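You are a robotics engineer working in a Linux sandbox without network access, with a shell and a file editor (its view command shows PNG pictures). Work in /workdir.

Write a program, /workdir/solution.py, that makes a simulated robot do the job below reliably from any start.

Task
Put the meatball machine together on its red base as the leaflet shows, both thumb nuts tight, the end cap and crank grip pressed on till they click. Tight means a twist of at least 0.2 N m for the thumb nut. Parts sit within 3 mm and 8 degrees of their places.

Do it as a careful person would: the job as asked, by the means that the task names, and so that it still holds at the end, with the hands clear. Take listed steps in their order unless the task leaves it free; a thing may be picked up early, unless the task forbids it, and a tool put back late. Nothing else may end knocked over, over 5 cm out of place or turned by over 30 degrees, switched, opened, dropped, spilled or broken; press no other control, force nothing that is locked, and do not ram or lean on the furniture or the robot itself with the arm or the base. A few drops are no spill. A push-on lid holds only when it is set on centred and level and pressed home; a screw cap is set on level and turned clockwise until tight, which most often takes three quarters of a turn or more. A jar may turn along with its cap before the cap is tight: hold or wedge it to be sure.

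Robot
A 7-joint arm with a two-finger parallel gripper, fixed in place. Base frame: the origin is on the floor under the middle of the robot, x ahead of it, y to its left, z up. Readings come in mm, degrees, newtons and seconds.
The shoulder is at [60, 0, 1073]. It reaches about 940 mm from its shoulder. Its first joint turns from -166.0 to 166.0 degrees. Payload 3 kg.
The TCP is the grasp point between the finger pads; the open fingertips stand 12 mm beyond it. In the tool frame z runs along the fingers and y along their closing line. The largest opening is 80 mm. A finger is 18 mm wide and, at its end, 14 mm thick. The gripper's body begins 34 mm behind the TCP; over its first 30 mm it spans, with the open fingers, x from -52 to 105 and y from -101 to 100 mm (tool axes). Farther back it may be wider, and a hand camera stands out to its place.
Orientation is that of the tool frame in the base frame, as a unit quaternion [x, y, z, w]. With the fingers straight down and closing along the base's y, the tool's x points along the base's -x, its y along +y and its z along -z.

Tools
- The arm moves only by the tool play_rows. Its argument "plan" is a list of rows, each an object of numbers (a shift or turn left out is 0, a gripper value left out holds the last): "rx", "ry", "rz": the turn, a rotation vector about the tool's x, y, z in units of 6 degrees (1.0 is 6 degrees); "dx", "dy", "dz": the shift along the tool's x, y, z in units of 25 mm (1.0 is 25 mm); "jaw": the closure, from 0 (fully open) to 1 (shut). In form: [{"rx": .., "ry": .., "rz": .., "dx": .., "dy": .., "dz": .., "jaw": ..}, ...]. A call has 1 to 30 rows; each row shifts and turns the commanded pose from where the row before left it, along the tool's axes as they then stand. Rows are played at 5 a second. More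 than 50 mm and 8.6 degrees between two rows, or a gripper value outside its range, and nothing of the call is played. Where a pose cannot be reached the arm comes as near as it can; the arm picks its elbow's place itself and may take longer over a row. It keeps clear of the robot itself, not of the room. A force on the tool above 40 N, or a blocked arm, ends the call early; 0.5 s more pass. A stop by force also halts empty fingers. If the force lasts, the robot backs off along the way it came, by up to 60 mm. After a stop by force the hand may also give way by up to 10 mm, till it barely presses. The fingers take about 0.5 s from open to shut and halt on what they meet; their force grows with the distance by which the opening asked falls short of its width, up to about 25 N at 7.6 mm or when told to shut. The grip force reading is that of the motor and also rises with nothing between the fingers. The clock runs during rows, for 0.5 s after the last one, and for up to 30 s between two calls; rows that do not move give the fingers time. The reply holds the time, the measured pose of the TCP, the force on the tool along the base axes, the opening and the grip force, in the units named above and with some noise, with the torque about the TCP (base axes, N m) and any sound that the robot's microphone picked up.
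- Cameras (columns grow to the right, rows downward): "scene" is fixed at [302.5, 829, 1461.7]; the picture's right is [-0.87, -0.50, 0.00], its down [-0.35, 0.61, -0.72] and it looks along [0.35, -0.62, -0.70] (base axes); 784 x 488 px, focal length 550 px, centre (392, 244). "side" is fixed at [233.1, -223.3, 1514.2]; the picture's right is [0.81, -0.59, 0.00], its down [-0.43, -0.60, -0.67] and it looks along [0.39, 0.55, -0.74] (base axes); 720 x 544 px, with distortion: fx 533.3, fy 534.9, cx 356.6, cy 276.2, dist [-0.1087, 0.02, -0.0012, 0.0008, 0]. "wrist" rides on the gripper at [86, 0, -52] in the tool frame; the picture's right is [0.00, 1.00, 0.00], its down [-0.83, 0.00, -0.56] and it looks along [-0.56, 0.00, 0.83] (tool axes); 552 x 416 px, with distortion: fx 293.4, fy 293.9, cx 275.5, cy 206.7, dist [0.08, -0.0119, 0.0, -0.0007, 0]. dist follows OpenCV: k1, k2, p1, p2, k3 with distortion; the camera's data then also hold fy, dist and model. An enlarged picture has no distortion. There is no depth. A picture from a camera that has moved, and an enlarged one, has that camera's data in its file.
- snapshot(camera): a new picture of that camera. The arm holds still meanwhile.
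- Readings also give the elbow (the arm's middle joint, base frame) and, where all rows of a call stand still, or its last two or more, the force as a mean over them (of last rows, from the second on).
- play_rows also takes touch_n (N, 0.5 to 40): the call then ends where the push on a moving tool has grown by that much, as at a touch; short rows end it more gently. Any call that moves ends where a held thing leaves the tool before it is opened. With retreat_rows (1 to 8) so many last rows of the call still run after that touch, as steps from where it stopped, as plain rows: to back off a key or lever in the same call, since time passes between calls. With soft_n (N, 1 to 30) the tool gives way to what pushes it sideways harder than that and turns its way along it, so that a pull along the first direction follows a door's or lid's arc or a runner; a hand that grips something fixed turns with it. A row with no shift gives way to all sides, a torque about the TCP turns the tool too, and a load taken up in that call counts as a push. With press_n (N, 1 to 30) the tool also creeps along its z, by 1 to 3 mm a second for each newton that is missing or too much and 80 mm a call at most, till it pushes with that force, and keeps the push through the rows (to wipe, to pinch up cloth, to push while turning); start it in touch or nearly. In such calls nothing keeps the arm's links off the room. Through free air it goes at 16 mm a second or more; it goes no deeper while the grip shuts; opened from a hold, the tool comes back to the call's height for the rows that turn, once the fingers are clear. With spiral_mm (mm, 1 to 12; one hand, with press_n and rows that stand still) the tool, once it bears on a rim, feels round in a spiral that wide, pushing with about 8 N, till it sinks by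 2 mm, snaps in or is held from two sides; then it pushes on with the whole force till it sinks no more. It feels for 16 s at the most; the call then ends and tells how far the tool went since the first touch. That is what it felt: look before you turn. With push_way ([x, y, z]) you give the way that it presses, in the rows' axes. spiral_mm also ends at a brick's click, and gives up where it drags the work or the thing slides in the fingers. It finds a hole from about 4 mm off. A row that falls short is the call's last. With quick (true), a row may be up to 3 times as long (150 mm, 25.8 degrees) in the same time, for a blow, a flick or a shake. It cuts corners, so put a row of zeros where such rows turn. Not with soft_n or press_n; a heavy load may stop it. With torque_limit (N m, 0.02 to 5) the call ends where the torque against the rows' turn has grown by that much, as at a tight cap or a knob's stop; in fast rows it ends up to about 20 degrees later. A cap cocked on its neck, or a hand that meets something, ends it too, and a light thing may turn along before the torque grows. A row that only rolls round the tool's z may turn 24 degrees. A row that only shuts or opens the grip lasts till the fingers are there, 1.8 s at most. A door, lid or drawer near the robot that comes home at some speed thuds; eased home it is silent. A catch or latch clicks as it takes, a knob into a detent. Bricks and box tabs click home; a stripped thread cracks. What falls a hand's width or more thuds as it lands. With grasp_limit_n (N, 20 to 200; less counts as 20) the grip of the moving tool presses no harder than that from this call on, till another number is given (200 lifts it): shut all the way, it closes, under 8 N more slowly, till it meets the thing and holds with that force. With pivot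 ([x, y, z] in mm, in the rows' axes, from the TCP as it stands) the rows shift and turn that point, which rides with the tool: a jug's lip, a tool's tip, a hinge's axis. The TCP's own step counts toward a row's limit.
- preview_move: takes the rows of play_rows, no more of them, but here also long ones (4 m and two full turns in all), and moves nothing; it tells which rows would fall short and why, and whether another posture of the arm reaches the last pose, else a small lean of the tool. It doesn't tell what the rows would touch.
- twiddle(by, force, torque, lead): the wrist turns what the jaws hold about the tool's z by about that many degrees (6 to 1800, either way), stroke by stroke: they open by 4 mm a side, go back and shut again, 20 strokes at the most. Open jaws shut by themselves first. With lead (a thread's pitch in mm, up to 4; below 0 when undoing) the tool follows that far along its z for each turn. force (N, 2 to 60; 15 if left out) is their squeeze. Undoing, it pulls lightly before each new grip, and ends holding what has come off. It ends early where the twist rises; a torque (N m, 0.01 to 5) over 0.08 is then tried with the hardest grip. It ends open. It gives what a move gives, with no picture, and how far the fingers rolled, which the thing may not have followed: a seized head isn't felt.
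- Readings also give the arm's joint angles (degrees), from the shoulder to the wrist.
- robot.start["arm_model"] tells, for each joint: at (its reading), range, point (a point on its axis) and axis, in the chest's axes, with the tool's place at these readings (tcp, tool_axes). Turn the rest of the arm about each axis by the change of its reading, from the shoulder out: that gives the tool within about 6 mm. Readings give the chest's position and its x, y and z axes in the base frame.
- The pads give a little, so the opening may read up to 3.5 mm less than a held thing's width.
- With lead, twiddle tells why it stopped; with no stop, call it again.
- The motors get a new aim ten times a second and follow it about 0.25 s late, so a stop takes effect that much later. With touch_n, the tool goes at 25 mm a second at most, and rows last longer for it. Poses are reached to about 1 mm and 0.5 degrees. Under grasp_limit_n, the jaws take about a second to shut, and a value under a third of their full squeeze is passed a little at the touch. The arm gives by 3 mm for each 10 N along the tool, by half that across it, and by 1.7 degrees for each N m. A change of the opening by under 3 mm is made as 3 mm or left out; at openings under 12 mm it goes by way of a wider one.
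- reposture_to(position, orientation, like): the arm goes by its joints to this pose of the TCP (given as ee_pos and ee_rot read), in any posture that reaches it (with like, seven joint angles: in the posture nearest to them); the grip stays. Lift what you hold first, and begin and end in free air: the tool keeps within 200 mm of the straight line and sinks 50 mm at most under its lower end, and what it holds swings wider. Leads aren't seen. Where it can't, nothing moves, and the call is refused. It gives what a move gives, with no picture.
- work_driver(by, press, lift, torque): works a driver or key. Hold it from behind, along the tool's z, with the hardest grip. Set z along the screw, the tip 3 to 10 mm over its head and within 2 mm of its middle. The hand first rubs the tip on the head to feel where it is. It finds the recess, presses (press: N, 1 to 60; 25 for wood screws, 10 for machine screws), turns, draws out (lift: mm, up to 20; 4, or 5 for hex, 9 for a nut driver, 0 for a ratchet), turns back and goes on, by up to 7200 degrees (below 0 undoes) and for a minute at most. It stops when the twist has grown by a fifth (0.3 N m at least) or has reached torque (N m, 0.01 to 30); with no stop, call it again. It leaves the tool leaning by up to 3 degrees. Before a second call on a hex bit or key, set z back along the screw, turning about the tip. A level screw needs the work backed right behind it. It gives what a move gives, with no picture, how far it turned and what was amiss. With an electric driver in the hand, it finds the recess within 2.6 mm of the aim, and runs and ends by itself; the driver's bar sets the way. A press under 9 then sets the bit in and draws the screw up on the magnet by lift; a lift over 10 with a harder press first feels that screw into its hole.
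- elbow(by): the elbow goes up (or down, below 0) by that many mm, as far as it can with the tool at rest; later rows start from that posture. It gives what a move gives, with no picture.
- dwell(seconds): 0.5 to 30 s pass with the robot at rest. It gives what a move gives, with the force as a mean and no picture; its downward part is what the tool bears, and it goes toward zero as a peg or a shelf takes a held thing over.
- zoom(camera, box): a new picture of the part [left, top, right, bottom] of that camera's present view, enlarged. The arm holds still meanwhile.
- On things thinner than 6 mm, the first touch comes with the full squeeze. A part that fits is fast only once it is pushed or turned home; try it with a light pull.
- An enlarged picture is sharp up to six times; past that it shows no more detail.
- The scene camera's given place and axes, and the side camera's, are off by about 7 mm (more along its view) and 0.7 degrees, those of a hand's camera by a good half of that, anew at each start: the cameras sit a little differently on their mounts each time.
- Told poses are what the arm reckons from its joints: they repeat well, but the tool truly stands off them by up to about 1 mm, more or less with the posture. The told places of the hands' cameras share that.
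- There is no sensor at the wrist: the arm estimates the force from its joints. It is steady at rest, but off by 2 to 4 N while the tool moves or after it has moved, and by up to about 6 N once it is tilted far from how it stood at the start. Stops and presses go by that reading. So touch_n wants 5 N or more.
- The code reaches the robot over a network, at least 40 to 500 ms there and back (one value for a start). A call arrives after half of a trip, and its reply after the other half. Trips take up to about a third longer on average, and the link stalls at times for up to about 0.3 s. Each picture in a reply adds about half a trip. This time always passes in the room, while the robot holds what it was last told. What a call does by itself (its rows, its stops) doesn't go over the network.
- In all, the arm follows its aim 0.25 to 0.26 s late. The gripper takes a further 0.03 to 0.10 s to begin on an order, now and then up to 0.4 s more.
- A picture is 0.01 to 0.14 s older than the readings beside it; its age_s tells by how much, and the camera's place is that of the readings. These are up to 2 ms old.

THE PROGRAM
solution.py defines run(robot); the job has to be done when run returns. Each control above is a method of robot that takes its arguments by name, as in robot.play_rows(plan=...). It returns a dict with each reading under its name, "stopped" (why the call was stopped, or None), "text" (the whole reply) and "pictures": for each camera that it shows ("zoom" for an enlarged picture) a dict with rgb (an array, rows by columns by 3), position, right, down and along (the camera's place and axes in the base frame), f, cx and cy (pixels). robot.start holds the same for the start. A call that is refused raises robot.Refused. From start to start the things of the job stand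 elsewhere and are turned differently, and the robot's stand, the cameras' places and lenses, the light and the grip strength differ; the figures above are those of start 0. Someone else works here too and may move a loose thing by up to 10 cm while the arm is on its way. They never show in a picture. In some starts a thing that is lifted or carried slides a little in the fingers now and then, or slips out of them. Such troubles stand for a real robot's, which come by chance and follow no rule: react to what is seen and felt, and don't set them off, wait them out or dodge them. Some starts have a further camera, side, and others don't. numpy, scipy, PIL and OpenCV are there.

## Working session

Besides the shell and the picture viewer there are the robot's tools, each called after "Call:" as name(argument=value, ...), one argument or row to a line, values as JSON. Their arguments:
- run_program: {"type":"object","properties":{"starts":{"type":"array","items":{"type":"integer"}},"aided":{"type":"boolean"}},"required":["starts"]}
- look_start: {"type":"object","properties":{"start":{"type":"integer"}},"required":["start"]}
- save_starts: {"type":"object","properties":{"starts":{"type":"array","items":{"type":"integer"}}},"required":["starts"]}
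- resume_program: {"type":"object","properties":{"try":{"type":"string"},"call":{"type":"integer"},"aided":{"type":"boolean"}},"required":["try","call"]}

Start 0 reads:
t: 0.0
ee_pos: [344.6, 367.6, 1040.6]
ee_rot: [-0.001, 1.0, 0.0, 0.001]
ft_force: [0.0, 0.0, 0.0]
ft_torque: [0.0, 0.0, 0.0]
width: 80.0
grasp_force: 0.2
joint angles: [51.8, -12.1, 0.4, 136.9, 0.0, 55.2, 52.1]
elbow: [68.1, 12.0, 1398.9]
chest position: [0.0, -0.0, 1072.9]
chest axes: [[1.0, 0.0004, 0.0], [-0.0004, 1.0, 0.0], [0.0, 0.0, 1.0]]
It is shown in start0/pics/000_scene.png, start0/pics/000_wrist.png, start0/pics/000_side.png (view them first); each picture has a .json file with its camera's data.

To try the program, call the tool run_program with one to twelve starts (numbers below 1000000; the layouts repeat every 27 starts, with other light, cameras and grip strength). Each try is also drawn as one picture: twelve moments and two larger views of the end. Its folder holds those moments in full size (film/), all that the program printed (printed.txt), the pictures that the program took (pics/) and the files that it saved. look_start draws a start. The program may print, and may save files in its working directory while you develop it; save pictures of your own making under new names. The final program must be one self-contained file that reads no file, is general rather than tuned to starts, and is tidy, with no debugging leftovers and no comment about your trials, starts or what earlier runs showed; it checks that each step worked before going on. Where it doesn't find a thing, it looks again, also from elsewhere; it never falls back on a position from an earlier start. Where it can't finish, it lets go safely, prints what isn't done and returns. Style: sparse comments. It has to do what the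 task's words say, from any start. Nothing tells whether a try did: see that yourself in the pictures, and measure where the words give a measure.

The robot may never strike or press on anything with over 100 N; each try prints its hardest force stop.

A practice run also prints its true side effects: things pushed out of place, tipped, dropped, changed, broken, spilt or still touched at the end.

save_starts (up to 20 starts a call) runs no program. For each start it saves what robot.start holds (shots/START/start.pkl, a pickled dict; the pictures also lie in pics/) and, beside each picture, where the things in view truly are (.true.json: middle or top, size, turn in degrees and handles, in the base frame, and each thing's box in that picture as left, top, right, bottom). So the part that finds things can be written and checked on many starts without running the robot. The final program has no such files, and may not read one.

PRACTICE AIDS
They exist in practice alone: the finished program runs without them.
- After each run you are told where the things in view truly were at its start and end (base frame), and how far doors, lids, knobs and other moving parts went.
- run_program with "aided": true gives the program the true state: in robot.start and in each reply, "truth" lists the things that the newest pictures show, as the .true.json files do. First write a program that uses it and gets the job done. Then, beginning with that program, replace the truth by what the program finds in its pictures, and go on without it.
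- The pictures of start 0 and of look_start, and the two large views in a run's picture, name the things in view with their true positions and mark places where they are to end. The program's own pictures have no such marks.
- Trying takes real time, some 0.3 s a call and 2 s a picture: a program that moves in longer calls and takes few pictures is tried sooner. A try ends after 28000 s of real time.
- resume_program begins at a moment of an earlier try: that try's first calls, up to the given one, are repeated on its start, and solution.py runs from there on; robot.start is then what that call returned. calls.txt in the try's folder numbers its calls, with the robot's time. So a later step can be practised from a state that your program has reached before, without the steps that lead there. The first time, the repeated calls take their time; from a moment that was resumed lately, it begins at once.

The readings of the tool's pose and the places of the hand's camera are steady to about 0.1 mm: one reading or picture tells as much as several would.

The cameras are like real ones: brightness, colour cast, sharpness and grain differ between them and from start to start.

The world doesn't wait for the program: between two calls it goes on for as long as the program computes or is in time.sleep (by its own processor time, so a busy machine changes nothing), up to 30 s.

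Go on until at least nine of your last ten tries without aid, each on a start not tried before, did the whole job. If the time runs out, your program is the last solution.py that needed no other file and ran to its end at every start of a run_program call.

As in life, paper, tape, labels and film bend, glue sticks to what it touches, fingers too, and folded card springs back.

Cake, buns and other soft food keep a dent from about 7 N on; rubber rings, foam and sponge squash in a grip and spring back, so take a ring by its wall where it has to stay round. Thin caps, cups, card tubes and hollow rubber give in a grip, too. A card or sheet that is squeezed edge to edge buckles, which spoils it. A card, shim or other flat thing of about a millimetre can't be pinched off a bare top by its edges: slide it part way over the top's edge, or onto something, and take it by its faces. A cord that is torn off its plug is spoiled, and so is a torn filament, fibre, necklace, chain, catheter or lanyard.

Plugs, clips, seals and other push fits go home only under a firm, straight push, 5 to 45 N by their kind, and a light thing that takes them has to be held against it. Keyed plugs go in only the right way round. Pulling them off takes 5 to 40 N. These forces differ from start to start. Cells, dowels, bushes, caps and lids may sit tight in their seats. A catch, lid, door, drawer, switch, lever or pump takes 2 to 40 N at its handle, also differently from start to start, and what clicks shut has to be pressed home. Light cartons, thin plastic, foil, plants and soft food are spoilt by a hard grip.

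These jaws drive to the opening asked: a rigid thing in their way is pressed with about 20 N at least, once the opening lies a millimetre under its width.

```bash
cd /workdir; ls -laR . | head -60; cat start0/pics/*.json; nproc; free -g; python3 -V; pip list 2>/dev/null
```

```text
.:
total 16
drwxr-xr-x  4 agent agent 4096 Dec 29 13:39 .
drwxr-xr-x 22 root  root  4096 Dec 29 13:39 ..
drwxr-xr-x  2 agent agent 4096 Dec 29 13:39 pics
drwxr-xr-x  3 agent agent 4096 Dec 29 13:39 start0

./pics:
total 8
drwxr-xr-x 2 agent agent 4096 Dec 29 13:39 .
drwxr-xr-x 4 agent agent 4096 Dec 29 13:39 ..

./start0:
total 12
drwxr-xr-x 3 agent agent 4096 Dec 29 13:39 .
drwxr-xr-x 4 agent agent 4096 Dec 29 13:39 ..
drwxr-xr-x 2 agent agent 4096 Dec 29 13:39 pics

./start0/pics:
total 1368
drwxr-xr-x 2 agent agent   4096 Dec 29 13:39 .
drwxr-xr-x 3 agent agent   4096 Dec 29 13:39 ..
-rw-r--r-- 1 agent agent    197 Jan  1  1970 000_scene.json
-rw-r--r-- 1 agent agent 509425 Jan  1  1970 000_scene.png
-rw-r--r-- 1 agent agent    274 Jan  1  1970 000_side.json
-rw-r--r-- 1 agent agent 502774 Jan  1  1970 000_side.png
-rw-r--r-- 1 agent agent    267 Jan  1  1970 000_wrist.json
-rw-r--r-- 1 agent agent 362730 Jan  1  1970 000_wrist.png
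{"position": [302.5, 829.0, 1461.7], "right": [-0.8688, -0.4952, 0.0], "down": [-0.3459, 0.6068, -0.7156], "along": [0.3544, -0.6217, -0.6985], "f": 549.5, "cx": 392.0, "cy": 244.0, "age_s": 0.046}{"position": [233.1, -223.3, 1514.2], "right": [0.8102, -0.5862, 0.0], "down": [-0.4332, -0.5988, -0.6736], "along": [0.3949, 0.5458, -0.7391], "f": 533.3, "cx": 356.6, "cy": 276.2, "fy": 534.9, "dist": [-0.1087, 0.02, -0.0012, 0.0008, 0], "model": "radial", "age_s": 0.043}{"position": [258.5, 368.2, 1092.3], "right": [-0.0019, 1.0, 0.0007], "down": [0.8262, 0.0013, 0.5634], "along": [0.5634, 0.0016, -0.8262], "f": 293.4, "cx": 275.5, "cy": 206.7, "fy": 293.9, "dist": [0.08, -0.0119, 0.0, -0.0007, 0], "model": "radial", "age_s": 0.024}2
               total        used        free      shared  buff/cache   available
Mem:               3           0           3           0           0           3
Swap:              0           0           0
Python 3.13.15
```

View /workdir/start0/pics/000_scene.png

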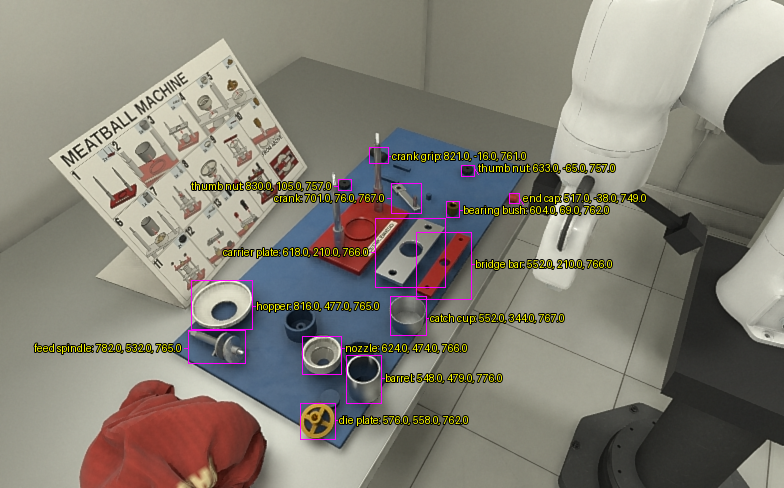

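View /workdir/start0/pics/000_wrist.png

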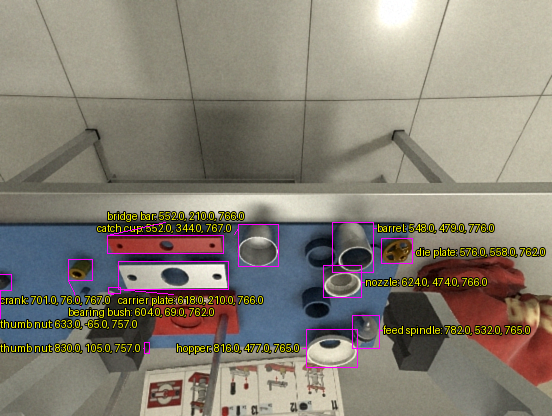

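View /workdir/start0/pics/000_side.png

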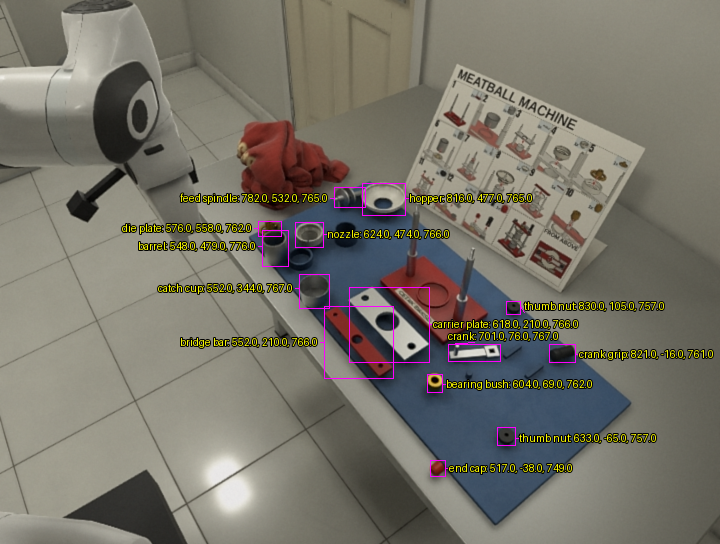

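```bash
cd /workdir; python3 -c "
import numpy, scipy, cv2, PIL; print(numpy.__version__, scipy.__version__, cv2.__version__, PIL.__version__)"; python3 -c "import matplotlib" ; python3 -c "import sklearn"; python3 -c "import torch"; which gcc g++ cc
cat > solution.py <<'E'
import pickle, numpy as np
from PIL import Image
def run(robot):
    s=robot.start
    print({k:v for k,v in s.items() if k!='pictures'})
    def z(cam,box,name):
        r=robot.zoom(camera=cam,box=box)
        p=r['pictures']['zoom']
        print(name,p['rgb'].shape,{k:v for k,v in p.items() if k!='rgb'})
        Image.fromarray(p['rgb']).save(name+'.png')
    z('side',[400,55,650,300],'leaf_side')
    z('scene',[40,30,320,310],'leaf_scene')
    z('side',[430,80,560,190],'l1')
    z('side',[520,100,650,210],'l2')
    z('side',[400,150,530,260],'l3')
    z('side',[490,180,620,290],'l4')
E
```

```text
2.3.5 1.16.1 4.12.0 12.3.0Traceback (most recent call last):
  File "<string>", line 1, in <module>
    import matplotlib
ModuleNotFoundError: No module named 'matplotlib'
Traceback (most recent call last):
  File "<string>", line 1, in <module>
    import sklearn
ModuleNotFoundError: No module named 'sklearn'
Traceback (most recent call last):
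  File "<string>", line 1, in <module>
    import torch
ModuleNotFoundError: No module named 'torch'
which: no gcc in (/usr/local/sbin:/usr/local/bin:/usr/sbin:/usr/bin:/sbin:/bin)
which: no g++ in (/usr/local/sbin:/usr/local/bin:/usr/sbin:/usr/bin:/sbin:/bin)
which: no cc in (/usr/local/sbin:/usr/local/bin:/usr/sbin:/usr/bin:/sbin:/bin)
```

Call:
run_program(
  starts=[0],
  aided=true,
)

```text
start 0: the program ran to its end; ended at 4 s after 6 calls; force stops 0; side effects: none; picture: runs/001_start0/film.png
truly, at the start (base frame, mm): catch cup middle [552.0, 344.0, 767.0], turned 41.0 degrees; carrier plate middle [618.0, 210.0, 766.0], turned -90.0 degrees; nozzle middle [624.0, 474.0, 766.0], turned 174.0 degrees; die plate middle [576.0, 558.0, 762.0], turned -82.0 degrees; barrel middle [548.0, 479.0, 776.0], turned -151.0 degrees; feed spindle middle [782.0, 532.0, 765.0], turned -119.0 degrees; hopper middle [816.0, 477.0, 765.0], turned 170.0 degrees; bridge bar middle [552.0, 210.0, 766.0], turned -90.0 degrees; bearing bush middle [604.0, 69.0, 762.0], turned -144.0 degrees; crank middle [701.0, 76.0, 767.0], turned 149.0 degrees; thumb nut middle [830.0, 105.0, 757.0], turned -118.0 degrees; thumb nut middle [633.0, -65.0, 757.0], turned 70.0 degrees; end cap middle [517.0, -38.0, 749.0], turned 95.0 degrees; crank grip middle [821.0, -16.0, 761.0], turned 63.0 degrees
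truly, at the end (base frame, mm): catch cup middle [552.0, 344.0, 767.0], turned 41.0 degrees; carrier plate middle [618.0, 210.0, 766.0], turned -90.0 degrees; nozzle middle [624.0, 474.0, 766.0], turned 174.0 degrees; die plate middle [576.0, 558.0, 762.0], turned -82.0 degrees; barrel middle [548.0, 479.0, 776.0], turned -151.0 degrees; feed spindle middle [782.0, 532.0, 765.0], turned -119.0 degrees; hopper middle [816.0, 477.0, 765.0], turned 170.0 degrees; bridge bar middle [552.0, 210.0, 766.0], turned -90.0 degrees; bearing bush middle [604.0, 69.0, 762.0], turned -144.0 degrees; crank middle [701.0, 76.0, 767.0], turned 149.0 degrees; thumb nut middle [830.0, 105.0, 757.0], turned -118.0 degrees; thumb nut middle [633.0, -65.0, 757.0], turned 70.0 degrees; end cap middle [517.0, -38.0, 749.0], turned 95.0 degrees; crank grip middle [821.0, -16.0, 761.0], turned 63.0 degrees
re': [517.0, -38.0, 749.0], 'size': [18.0, 18.0, 16.0], 'yaw': 95.0, 'tilt': 86, 'foot_top_z': [737.0, 761.0]}, {'name': 'crank grip', 'centre': [821.0, -16.0, 761.0], 'size': [23.0, 23.0, 42.0], 'yaw': 63.0, 'tilt': 86, 'foot_top_z': [744.0, 777.0]}], 'arm_model': {'at': [51.8, -12.1, 0.43, 136.91, 0.05, 55.17, 52.13], 'range': [[-164.0, 164.0], [-99.0, 99.0], [-164.0, 164.0], [6.0, 174.0], [-164.0, 164.0], [-33.0, 179.0], [-209.0, 119.0]], 'point': [[60.0, 0.0, 0.0], [60.0, 0.0, 0.0], [19.0, -52.1, 309.0], [68.4, 11.7, 326.3], [290.7, 297.9, 174.8], [290.7, 297.9, 174.8], [344.7, 367.4, 67.8]], 'axis': [[0.0, 0.0, 1.0], [-0.7858, 0.6185, 0.0], [-0.1297, -0.1648, 0.9778], [-0.7903, 0.6127, -0.0016], [0.5038, 0.6483, -0.5708], [-0.79, 0.6131, -0.0009], [0.0009, -0.0002, -1.0]], 'slides': [False, False, False, False, False, False, False], 'tcp': [344.8, 367.4, -32.2], 'tool_axes': [[-1.0, -0.001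, -0.0009], [-0.001, 1.0, -0.0002], [0.0009, -0.0002, -1.0]]}}
leaf_side (546, 720, 3) {'position': array([ 233.1, -223.3, 1514.2]), 'right': array([ 0.8102, -0.5862,  0.    ]), 'down': array([-0.4332, -0.5988, -0.6736]), 'along': array([ 0.3949,  0.5458, -0.7391]), 'f': 1136.6, 'cx': -15.0, 'cy': 493.6, 'age_s': 0.044}
leaf_scene (488, 784, 3) {'position': array([ 302.5,  829. , 1461.7]), 'right': array([-0.8688, -0.4952,  0.    ]), 'down': array([-0.3459,  0.6068, -0.7156]), 'along': array([ 0.3544, -0.6217, -0.6985]), 'f': 957.6, 'cx': 683.2, 'cy': 373.0, 'age_s': 0.041}
l1 (546, 720, 3) {'position': array([ 233.1, -223.3, 1514.2]), 'right': array([ 0.8102, -0.5862,  0.    ]), 'down': array([-0.4332, -0.5988, -0.6736]), 'along': array([ 0.3949,  0.5458, -0.7391]), 'f': 2535.0, 'cx': -312.7, 'cy': 956.4, 'age_s': 0.031}
l2 (546, 720, 3) {'position': array([ 233.1, -223.3, 1514.2]), 'right': array([ 0.8102, -0.5862,  0.    ]), 'down': array([-0.4332, -0.5988, -0.6736]), 'along': array([ 0.3949,  0.5458, -0.7391]), 'f': 2498.7, 'cx': -744.9, 'cy': 858.5, 'age_s': 0.015}
l3 (546, 720, 3) {'position': array([ 233.1, -223.3, 1514.2]), 'right': array([ 0.8102, -0.5862,  0.    ]), 'down': array([-0.4332, -0.5988, -0.6736]), 'along': array([ 0.3949,  0.5458, -0.7391]), 'f': 2611.0, 'cx': -177.7, 'cy': 625.6, 'age_s': 0.033}
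l4 (546, 720, 3) {'position': array([ 233.1, -223.3, 1514.2]), 'right': array([ 0.8102, -0.5862,  0.    ]), 'down': array([-0.4332, -0.5988, -0.6736]), 'along': array([ 0.3949,  0.5458, -0.7391]), 'f': 2582.5, 'cx': -621.5, 'cy': 477.3, 'age_s': 0.027}
```

Call:
save_starts(
  starts=[0,1,2,3,4,5,6,7,8,9,10,11,12,13],
)

```text
shots/0: start.pkl, pics/000_scene.true.json, pics/000_wrist.true.json, pics/000_side.true.json
shots/1: start.pkl, pics/000_scene.true.json, pics/000_wrist.true.json, pics/000_side.true.json
shots/2: start.pkl, pics/000_scene.true.json, pics/000_wrist.true.json, pics/000_side.true.json
shots/3: start.pkl, pics/000_scene.true.json, pics/000_wrist.true.json, pics/000_side.true.json
shots/4: start.pkl, pics/000_scene.true.json, pics/000_wrist.true.json, pics/000_side.true.json
shots/5: start.pkl, pics/000_scene.true.json, pics/000_wrist.true.json, pics/000_side.true.json
shots/6: start.pkl, pics/000_scene.true.json, pics/000_wrist.true.json, pics/000_side.true.json
shots/7: start.pkl, pics/000_scene.true.json, pics/000_wrist.true.json, pics/000_side.true.json
shots/8: start.pkl, pics/000_scene.true.json, pics/000_wrist.true.json, pics/000_side.true.json
shots/9: start.pkl, pics/000_scene.true.json, pics/000_wrist.true.json, pics/000_side.true.json
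shots/10: start.pkl, pics/000_scene.true.json, pics/000_wrist.true.json, pics/000_side.true.json
shots/11: start.pkl, pics/000_scene.true.json, pics/000_wrist.true.json, pics/000_side.true.json
shots/12: start.pkl, pics/000_scene.true.json, pics/000_wrist.true.json, pics/000_side.true.json
shots/13: start.pkl, pics/000_scene.true.json, pics/000_wrist.true.json, pics/000_side.true.json
```

```bash
cd /workdir; ls -R runs/001_start0 | head -50; cat runs/001_start0/printed.txt | head -c 6000; echo; cat runs/001_start0/calls.txt; cat shots/0/pics/000_scene.true.json; ls shots/*/pics | head -40
```

```text
runs/001_start0:
calls.txt
film
film.png
l1.png
l2.png
l3.png
l4.png
leaf_scene.png
leaf_side.png
pics
printed.txt
solution.py

runs/001_start0/film:
00_0s.png
01_0s.png
02_0s.png
03_0s.png
04_0s.png
05_0s.png
06_4s.png
07_4s.png
08_4s.png
09_4s.png
10_4s.png
11_4s.png

runs/001_start0/pics:
000_scene.json
000_scene.png
000_side.json
000_side.png
000_wrist.json
000_wrist.png
001_zoom.json
001_zoom.png
002_zoom.json
002_zoom.png
003_zoom.json
003_zoom.png
004_zoom.json
004_zoom.png
005_zoom.json
005_zoom.png
006_zoom.json
006_zoom.png
{'stopped': None, 'text': 't: 0.0\nee_pos: [344.6, 367.6, 1040.6]\nee_rot: [-0.001, 1.0, 0.0, 0.001]\nft_force: [0.0, 0.0, 0.0]\nft_torque: [0.0, 0.0, 0.0]\nwidth: 80.0\ngrasp_force: 0.2\njoint angles: [51.8, -12.1, 0.4, 136.9, 0.0, 55.2, 52.1]\nelbow: [68.1, 12.0, 1398.9]\nchest position: [0.0, -0.0, 1072.9]\nchest axes: [[1.0, 0.0004, 0.0], [-0.0004, 1.0, 0.0], [0.0, 0.0, 1.0]]', 't': 0.0, 'ee_pos': [344.6, 367.6, 1040.6], 'ee_rot': [-0.001, 1.0, 0.0, 0.001], 'ft_force': [0.0, 0.0, 0.0], 'ft_torque': [0.0, 0.0, 0.0], 'width': 80.0, 'grasp_force': 0.2, 'joint angles': [51.8, -12.1, 0.4, 136.9, 0.0, 55.2, 52.1], 'elbow': [68.1, 12.0, 1398.9],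 'chest position': [0.0, -0.0, 1072.9], 'chest axes': [[1.0, 0.0004, 0.0], [-0.0004, 1.0, 0.0], [0.0, 0.0, 1.0]], 'truth': [{'name': 'catch cup', 'centre': [552.0, 344.0, 767.0], 'size': [56.0, 56.0, 34.0], 'yaw': 41.0, 'tilt': 0, 'foot_top_z': [750.0, 784.0]}, {'name': 'carrier plate', 'centre': [618.0, 210.0, 766.0], 'size': [160.0, 54.0, 8.0], 'yaw': -90.0, 'tilt': 0, 'foot_top_z': [762.0, 770.0]}, {'name': 'nozzle', 'centre': [624.0, 474.0, 766.0], 'size': [56.0, 56.0, 32.0], 'yaw': 174.0, 'tilt': 0, 'foot_top_z': [750.0, 782.0]}, {'name': 'die plate', 'centre': [576.0, 558.0, 762.0], 'size': [48.0, 48.0, 18.0], 'yaw': -82.0, 'tilt': 13, 'foot_top_z': [747.0, 777.0]}, {'name': 'barrel', 'centre': [548.0, 479.0, 776.0], 'size': [48.0, 48.0, 52.0], 'yaw': -151.0, 'tilt': 0, 'foot_top_z': [750.0, 802.0]}, {'name': 'feed spindle', 'centre': [782.0, 532.0, 765.0], 'size': [39.0, 39.0, 120.0], 'yaw': -119.0, 'tilt': 102, 'foot_top_z': [728.0, 803.0]}, {'name': 'hopper', 'centre': [816.0, 477.0, 765.0], 'size': [94.0, 94.0, 31.0], 'yaw': 170.0, 'tilt': 0, 'foot_top_z': [750.0, 781.0]}, {'name': 'bridge bar', 'centre': [552.0, 210.0, 766.0], 'size': [160.0, 28.0, 8.0], 'yaw': -90.0, 'tilt': 0, 'foot_top_z': [762.0, 770.0]}, {'name': 'bearing bush', 'centre': [604.0, 69.0, 762.0], 'size': [24.0, 24.0, 24.0], 'yaw': -144.0, 'tilt': 0, 'foot_top_z': [750.0, 774.0]}, {'name': 'crank', 'centre': [701.0, 76.0, 767.0], 'size': [85.0, 22.0, 34.0], 'yaw': 149.0, 'tilt': 0, 'foot_top_z': [749.0, 784.0]}, {'name': 'thumb nut', 'centre': [830.0, 105.0, 757.0], 'size': [26.0, 26.0, 14.0], 'yaw': -118.0, 'tilt': 0, 'foot_top_z': [750.0, 764.0]}, {'name': 'thumb nut', 'centre': [633.0, -65.0, 757.0], 'size': [26.0, 26.0, 14.0], 'yaw': 70.0, 'tilt': 0, 'foot_top_z': [750.0, 764.0]}, {'name':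 'end cap', 'centre': [517.0, -38.0, 749.0], 'size': [18.0, 18.0, 16.0], 'yaw': 95.0, 'tilt': 86, 'foot_top_z': [737.0, 761.0]}, {'name': 'crank grip', 'centre': [821.0, -16.0, 761.0], 'size': [23.0, 23.0, 42.0], 'yaw': 63.0, 'tilt': 86, 'foot_top_z': [744.0, 777.0]}], 'arm_model': {'at': [51.8, -12.1, 0.43, 136.91, 0.05, 55.17, 52.13], 'range': [[-164.0, 164.0], [-99.0, 99.0], [-164.0, 164.0], [6.0, 174.0], [-164.0, 164.0], [-33.0, 179.0], [-209.0, 119.0]], 'point': [[60.0, 0.0, 0.0], [60.0, 0.0, 0.0], [19.0, -52.1, 309.0], [68.4, 11.7, 326.3], [290.7, 297.9, 174.8], [290.7, 297.9, 174.8], [344.7, 367.4, 67.8]], 'axis': [[0.0, 0.0, 1.0], [-0.7858, 0.6185, 0.0], [-0.1297, -0.1648, 0.9778], [-0.7903, 0.6127, -0.0016], [0.5038, 0.6483, -0.5708], [-0.79, 0.6131, -0.0009], [0.0009, -0.0002, -1.0]], 'slides': [False, False, False, False, False, False, False], 'tcp': [344.8, 367.4, -32.2], 'tool_axes': [[-1.0, -0.001, -0.0009], [-0.001, 1.0, -0.0002], [0.0009, -0.0002, -1.0]]}}
leaf_side (546, 720, 3) {'position': array([ 233.1, -223.3, 1514.2]), 'right': array([ 0.8102, -0.5862,  0.    ]), 'down': array([-0.4332, -0.5988, -0.6736]), 'along': array([ 0.3949,  0.5458, -0.7391]), 'f': 1136.6, 'cx': -15.0, 'cy': 493.6, 'age_s': 0.044}
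leaf_scene (488, 784, 3) {'position': array([ 302.5,  829. , 1461.7]), 'right': array([-0.8688, -0.4952,  0.    ]), 'down': array([-0.3459,  0.6068, -0.7156]), 'along': array([ 0.3544, -0.6217, -0.6985]), 'f': 957.6, 'cx': 683.2, 'cy': 373.0, 'age_s': 0.041}
l1 (546, 720, 3) {'position': array([ 233.1, -223.3, 1514.2]), 'right': array([ 0.8102, -0.5862,  0.    ]), 'down': array([-0.4332, -0.5988, -0.6736]), 'along': array([ 0.3949,  0.5458, -0.7391]), 'f': 2535.0, 'cx': -312.7, 'cy': 956.4, 'age_s': 0.031}
l2 (546, 720, 3) {'position': array([ 233.1, -223.3, 1514.2]), 'right': array([ 0.8102, -0.5862,  0.    ]), 'down': array([-0.4332, -0.5988, -0.6736]), 'along': array([ 0.3949,  0.5458, -0.7391]), 'f': 2498.7, 'cx': -744.9, 'cy': 858.5, 'age_s': 0.015}
l3 (546, 720, 3) {'position': array([ 233.1, -223.3, 1514.2]), 'right': array([ 0.8102, -0.5862,  0.    ]), 'down': array([-0.4332, -0.5988, -0.6736]), 'along': array([ 0.3949,  0.5458, -0.7391]), 'f': 2611.0, 'cx': -177.7, 'cy': 625.6, 'age_s': 0.033}
l4 (546, 720, 3) {'position': array([ 233.1, -223.3, 1514.2]), 'right': array([ 0.8102, -0.5862,  0.    ]), 'down': array([-0.4332, -0.5988, -0.6736]), 'along': array([ 0.3949,  0.5458, -0.7391]), 'f': 2582.5, 'cx': -621.5, 'cy': 477.3, 'age_s': 0.027}

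1 0.2 s zoom
2 0.9 s zoom
3 1.5 s zoom
4 2.2 s zoom
5 2.8 s zoom
6 3.5 s zoom
{"time_s": 0.0, "things": [{"name": "catch cup", "centre": [552.0, 344.0, 767.0], "size": [56.0, 56.0, 34.0], "yaw": 41.0, "tilt": 0, "foot_top_z": [750.0, 784.0], "box": [390, 296, 426, 335]}, {"name": "carrier plate", "centre": [618.0, 210.0, 766.0], "size": [160.0, 54.0, 8.0], "yaw": -90.0, "tilt": 0, "foot_top_z": [762.0, 770.0], "box": [375, 218, 445, 287]}, {"name": "nozzle", "centre": [624.0, 474.0, 766.0], "size": [56.0, 56.0, 32.0], "yaw": 174.0, "tilt": 0, "foot_top_z": [750.0, 782.0], "box": [302, 336, 341, 374]}, {"name": "die plate", "centre": [576.0, 558.0, 762.0], "size": [48.0, 48.0, 18.0], "yaw": -82.0, "tilt": 13, "foot_top_z": [747.0, 777.0], "box": [300, 403, 335, 439]}, {"name": "barrel", "centre": [548.0, 479.0, 776.0], "size": [48.0, 48.0, 52.0], "yaw": -151.0, "tilt": 0, "foot_top_z": [750.0, 802.0], "box": [346, 355, 381, 403]}, {"name": "feed spindle", "centre": [782.0, 532.0, 765.0], "size": [39.0, 39.0, 120.0], "yaw": -119.0, "tilt": 102, "foot_top_z": [728.0, 803.0], "box": [188, 330, 245, 363]}, {"name": "hopper", "centre": [816.0, 477.0, 765.0], "size": [94.0, 94.0, 31.0], "yaw": 170.0, "tilt": 0, "foot_top_z": [750.0, 781.0], "box": [191, 280, 252, 329]}, {"name": "bridge bar", "centre": [552.0, 210.0, 766.0], "size": [160.0, 28.0, 8.0], "yaw": -90.0, "tilt": 0, "foot_top_z": [762.0, 770.0], "box": [416, 232, 471, 299]}, {"name": "bearing bush", "centre": [604.0, 69.0, 762.0], "size": [24.0, 24.0, 24.0], "yaw": -144.0, "tilt": 0, "foot_top_z": [750.0, 774.0], "box": [446, 201, 459, 217]}, {"name": "crank", "centre": [701.0, 76.0, 767.0], "size": [85.0, 22.0, 34.0], "yaw": 149.0, "tilt": 0, "foot_top_z": [749.0, 784.0], "box": [391, 183, 421, 213]}, {"name": "thumb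 nut", "centre": [830.0, 105.0, 757.0], "size": [26.0, 26.0, 14.0], "yaw": -118.0, "tilt": 0, "foot_top_z": [750.0, 764.0], "box": [338, 179, 351, 190]}, {"name": "thumb nut", "centre": [633.0, -65.0, 757.0], "size": [26.0, 26.0, 14.0], "yaw": 70.0, "tilt": 0, "foot_top_z": [750.0, 764.0], "box": [461, 165, 474, 176]}, {"name": "end cap", "centre": [517.0, -38.0, 749.0], "size": [18.0, 18.0, 16.0], "yaw": 95.0, "tilt": 86, "foot_top_z": [737.0, 761.0], "box": [509, 193, 519, 203]}, {"name": "crank grip", "centre": [821.0, -16.0, 761.0], "size": [23.0, 23.0, 42.0], "yaw": 63.0, "tilt": 86, "foot_top_z": [744.0, 777.0], "box": [369, 147, 388, 163]}]}shots/0/pics:
000_scene.json
000_scene.png
000_scene.true.json
000_side.json
000_side.png
000_side.true.json
000_wrist.json
000_wrist.png
000_wrist.true.json

shots/1/pics:
000_scene.json
000_scene.png
000_scene.true.json
000_side.json
000_side.png
000_side.true.json
000_wrist.json
000_wrist.png
000_wrist.true.json

shots/10/pics:
000_scene.json
000_scene.png
000_scene.true.json
000_side.json
000_side.png
000_side.true.json
000_wrist.json
000_wrist.png
000_wrist.true.json

shots/11/pics:
000_scene.json
000_scene.png
000_scene.true.json
000_side.json
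000_side.png
000_side.true.json
```

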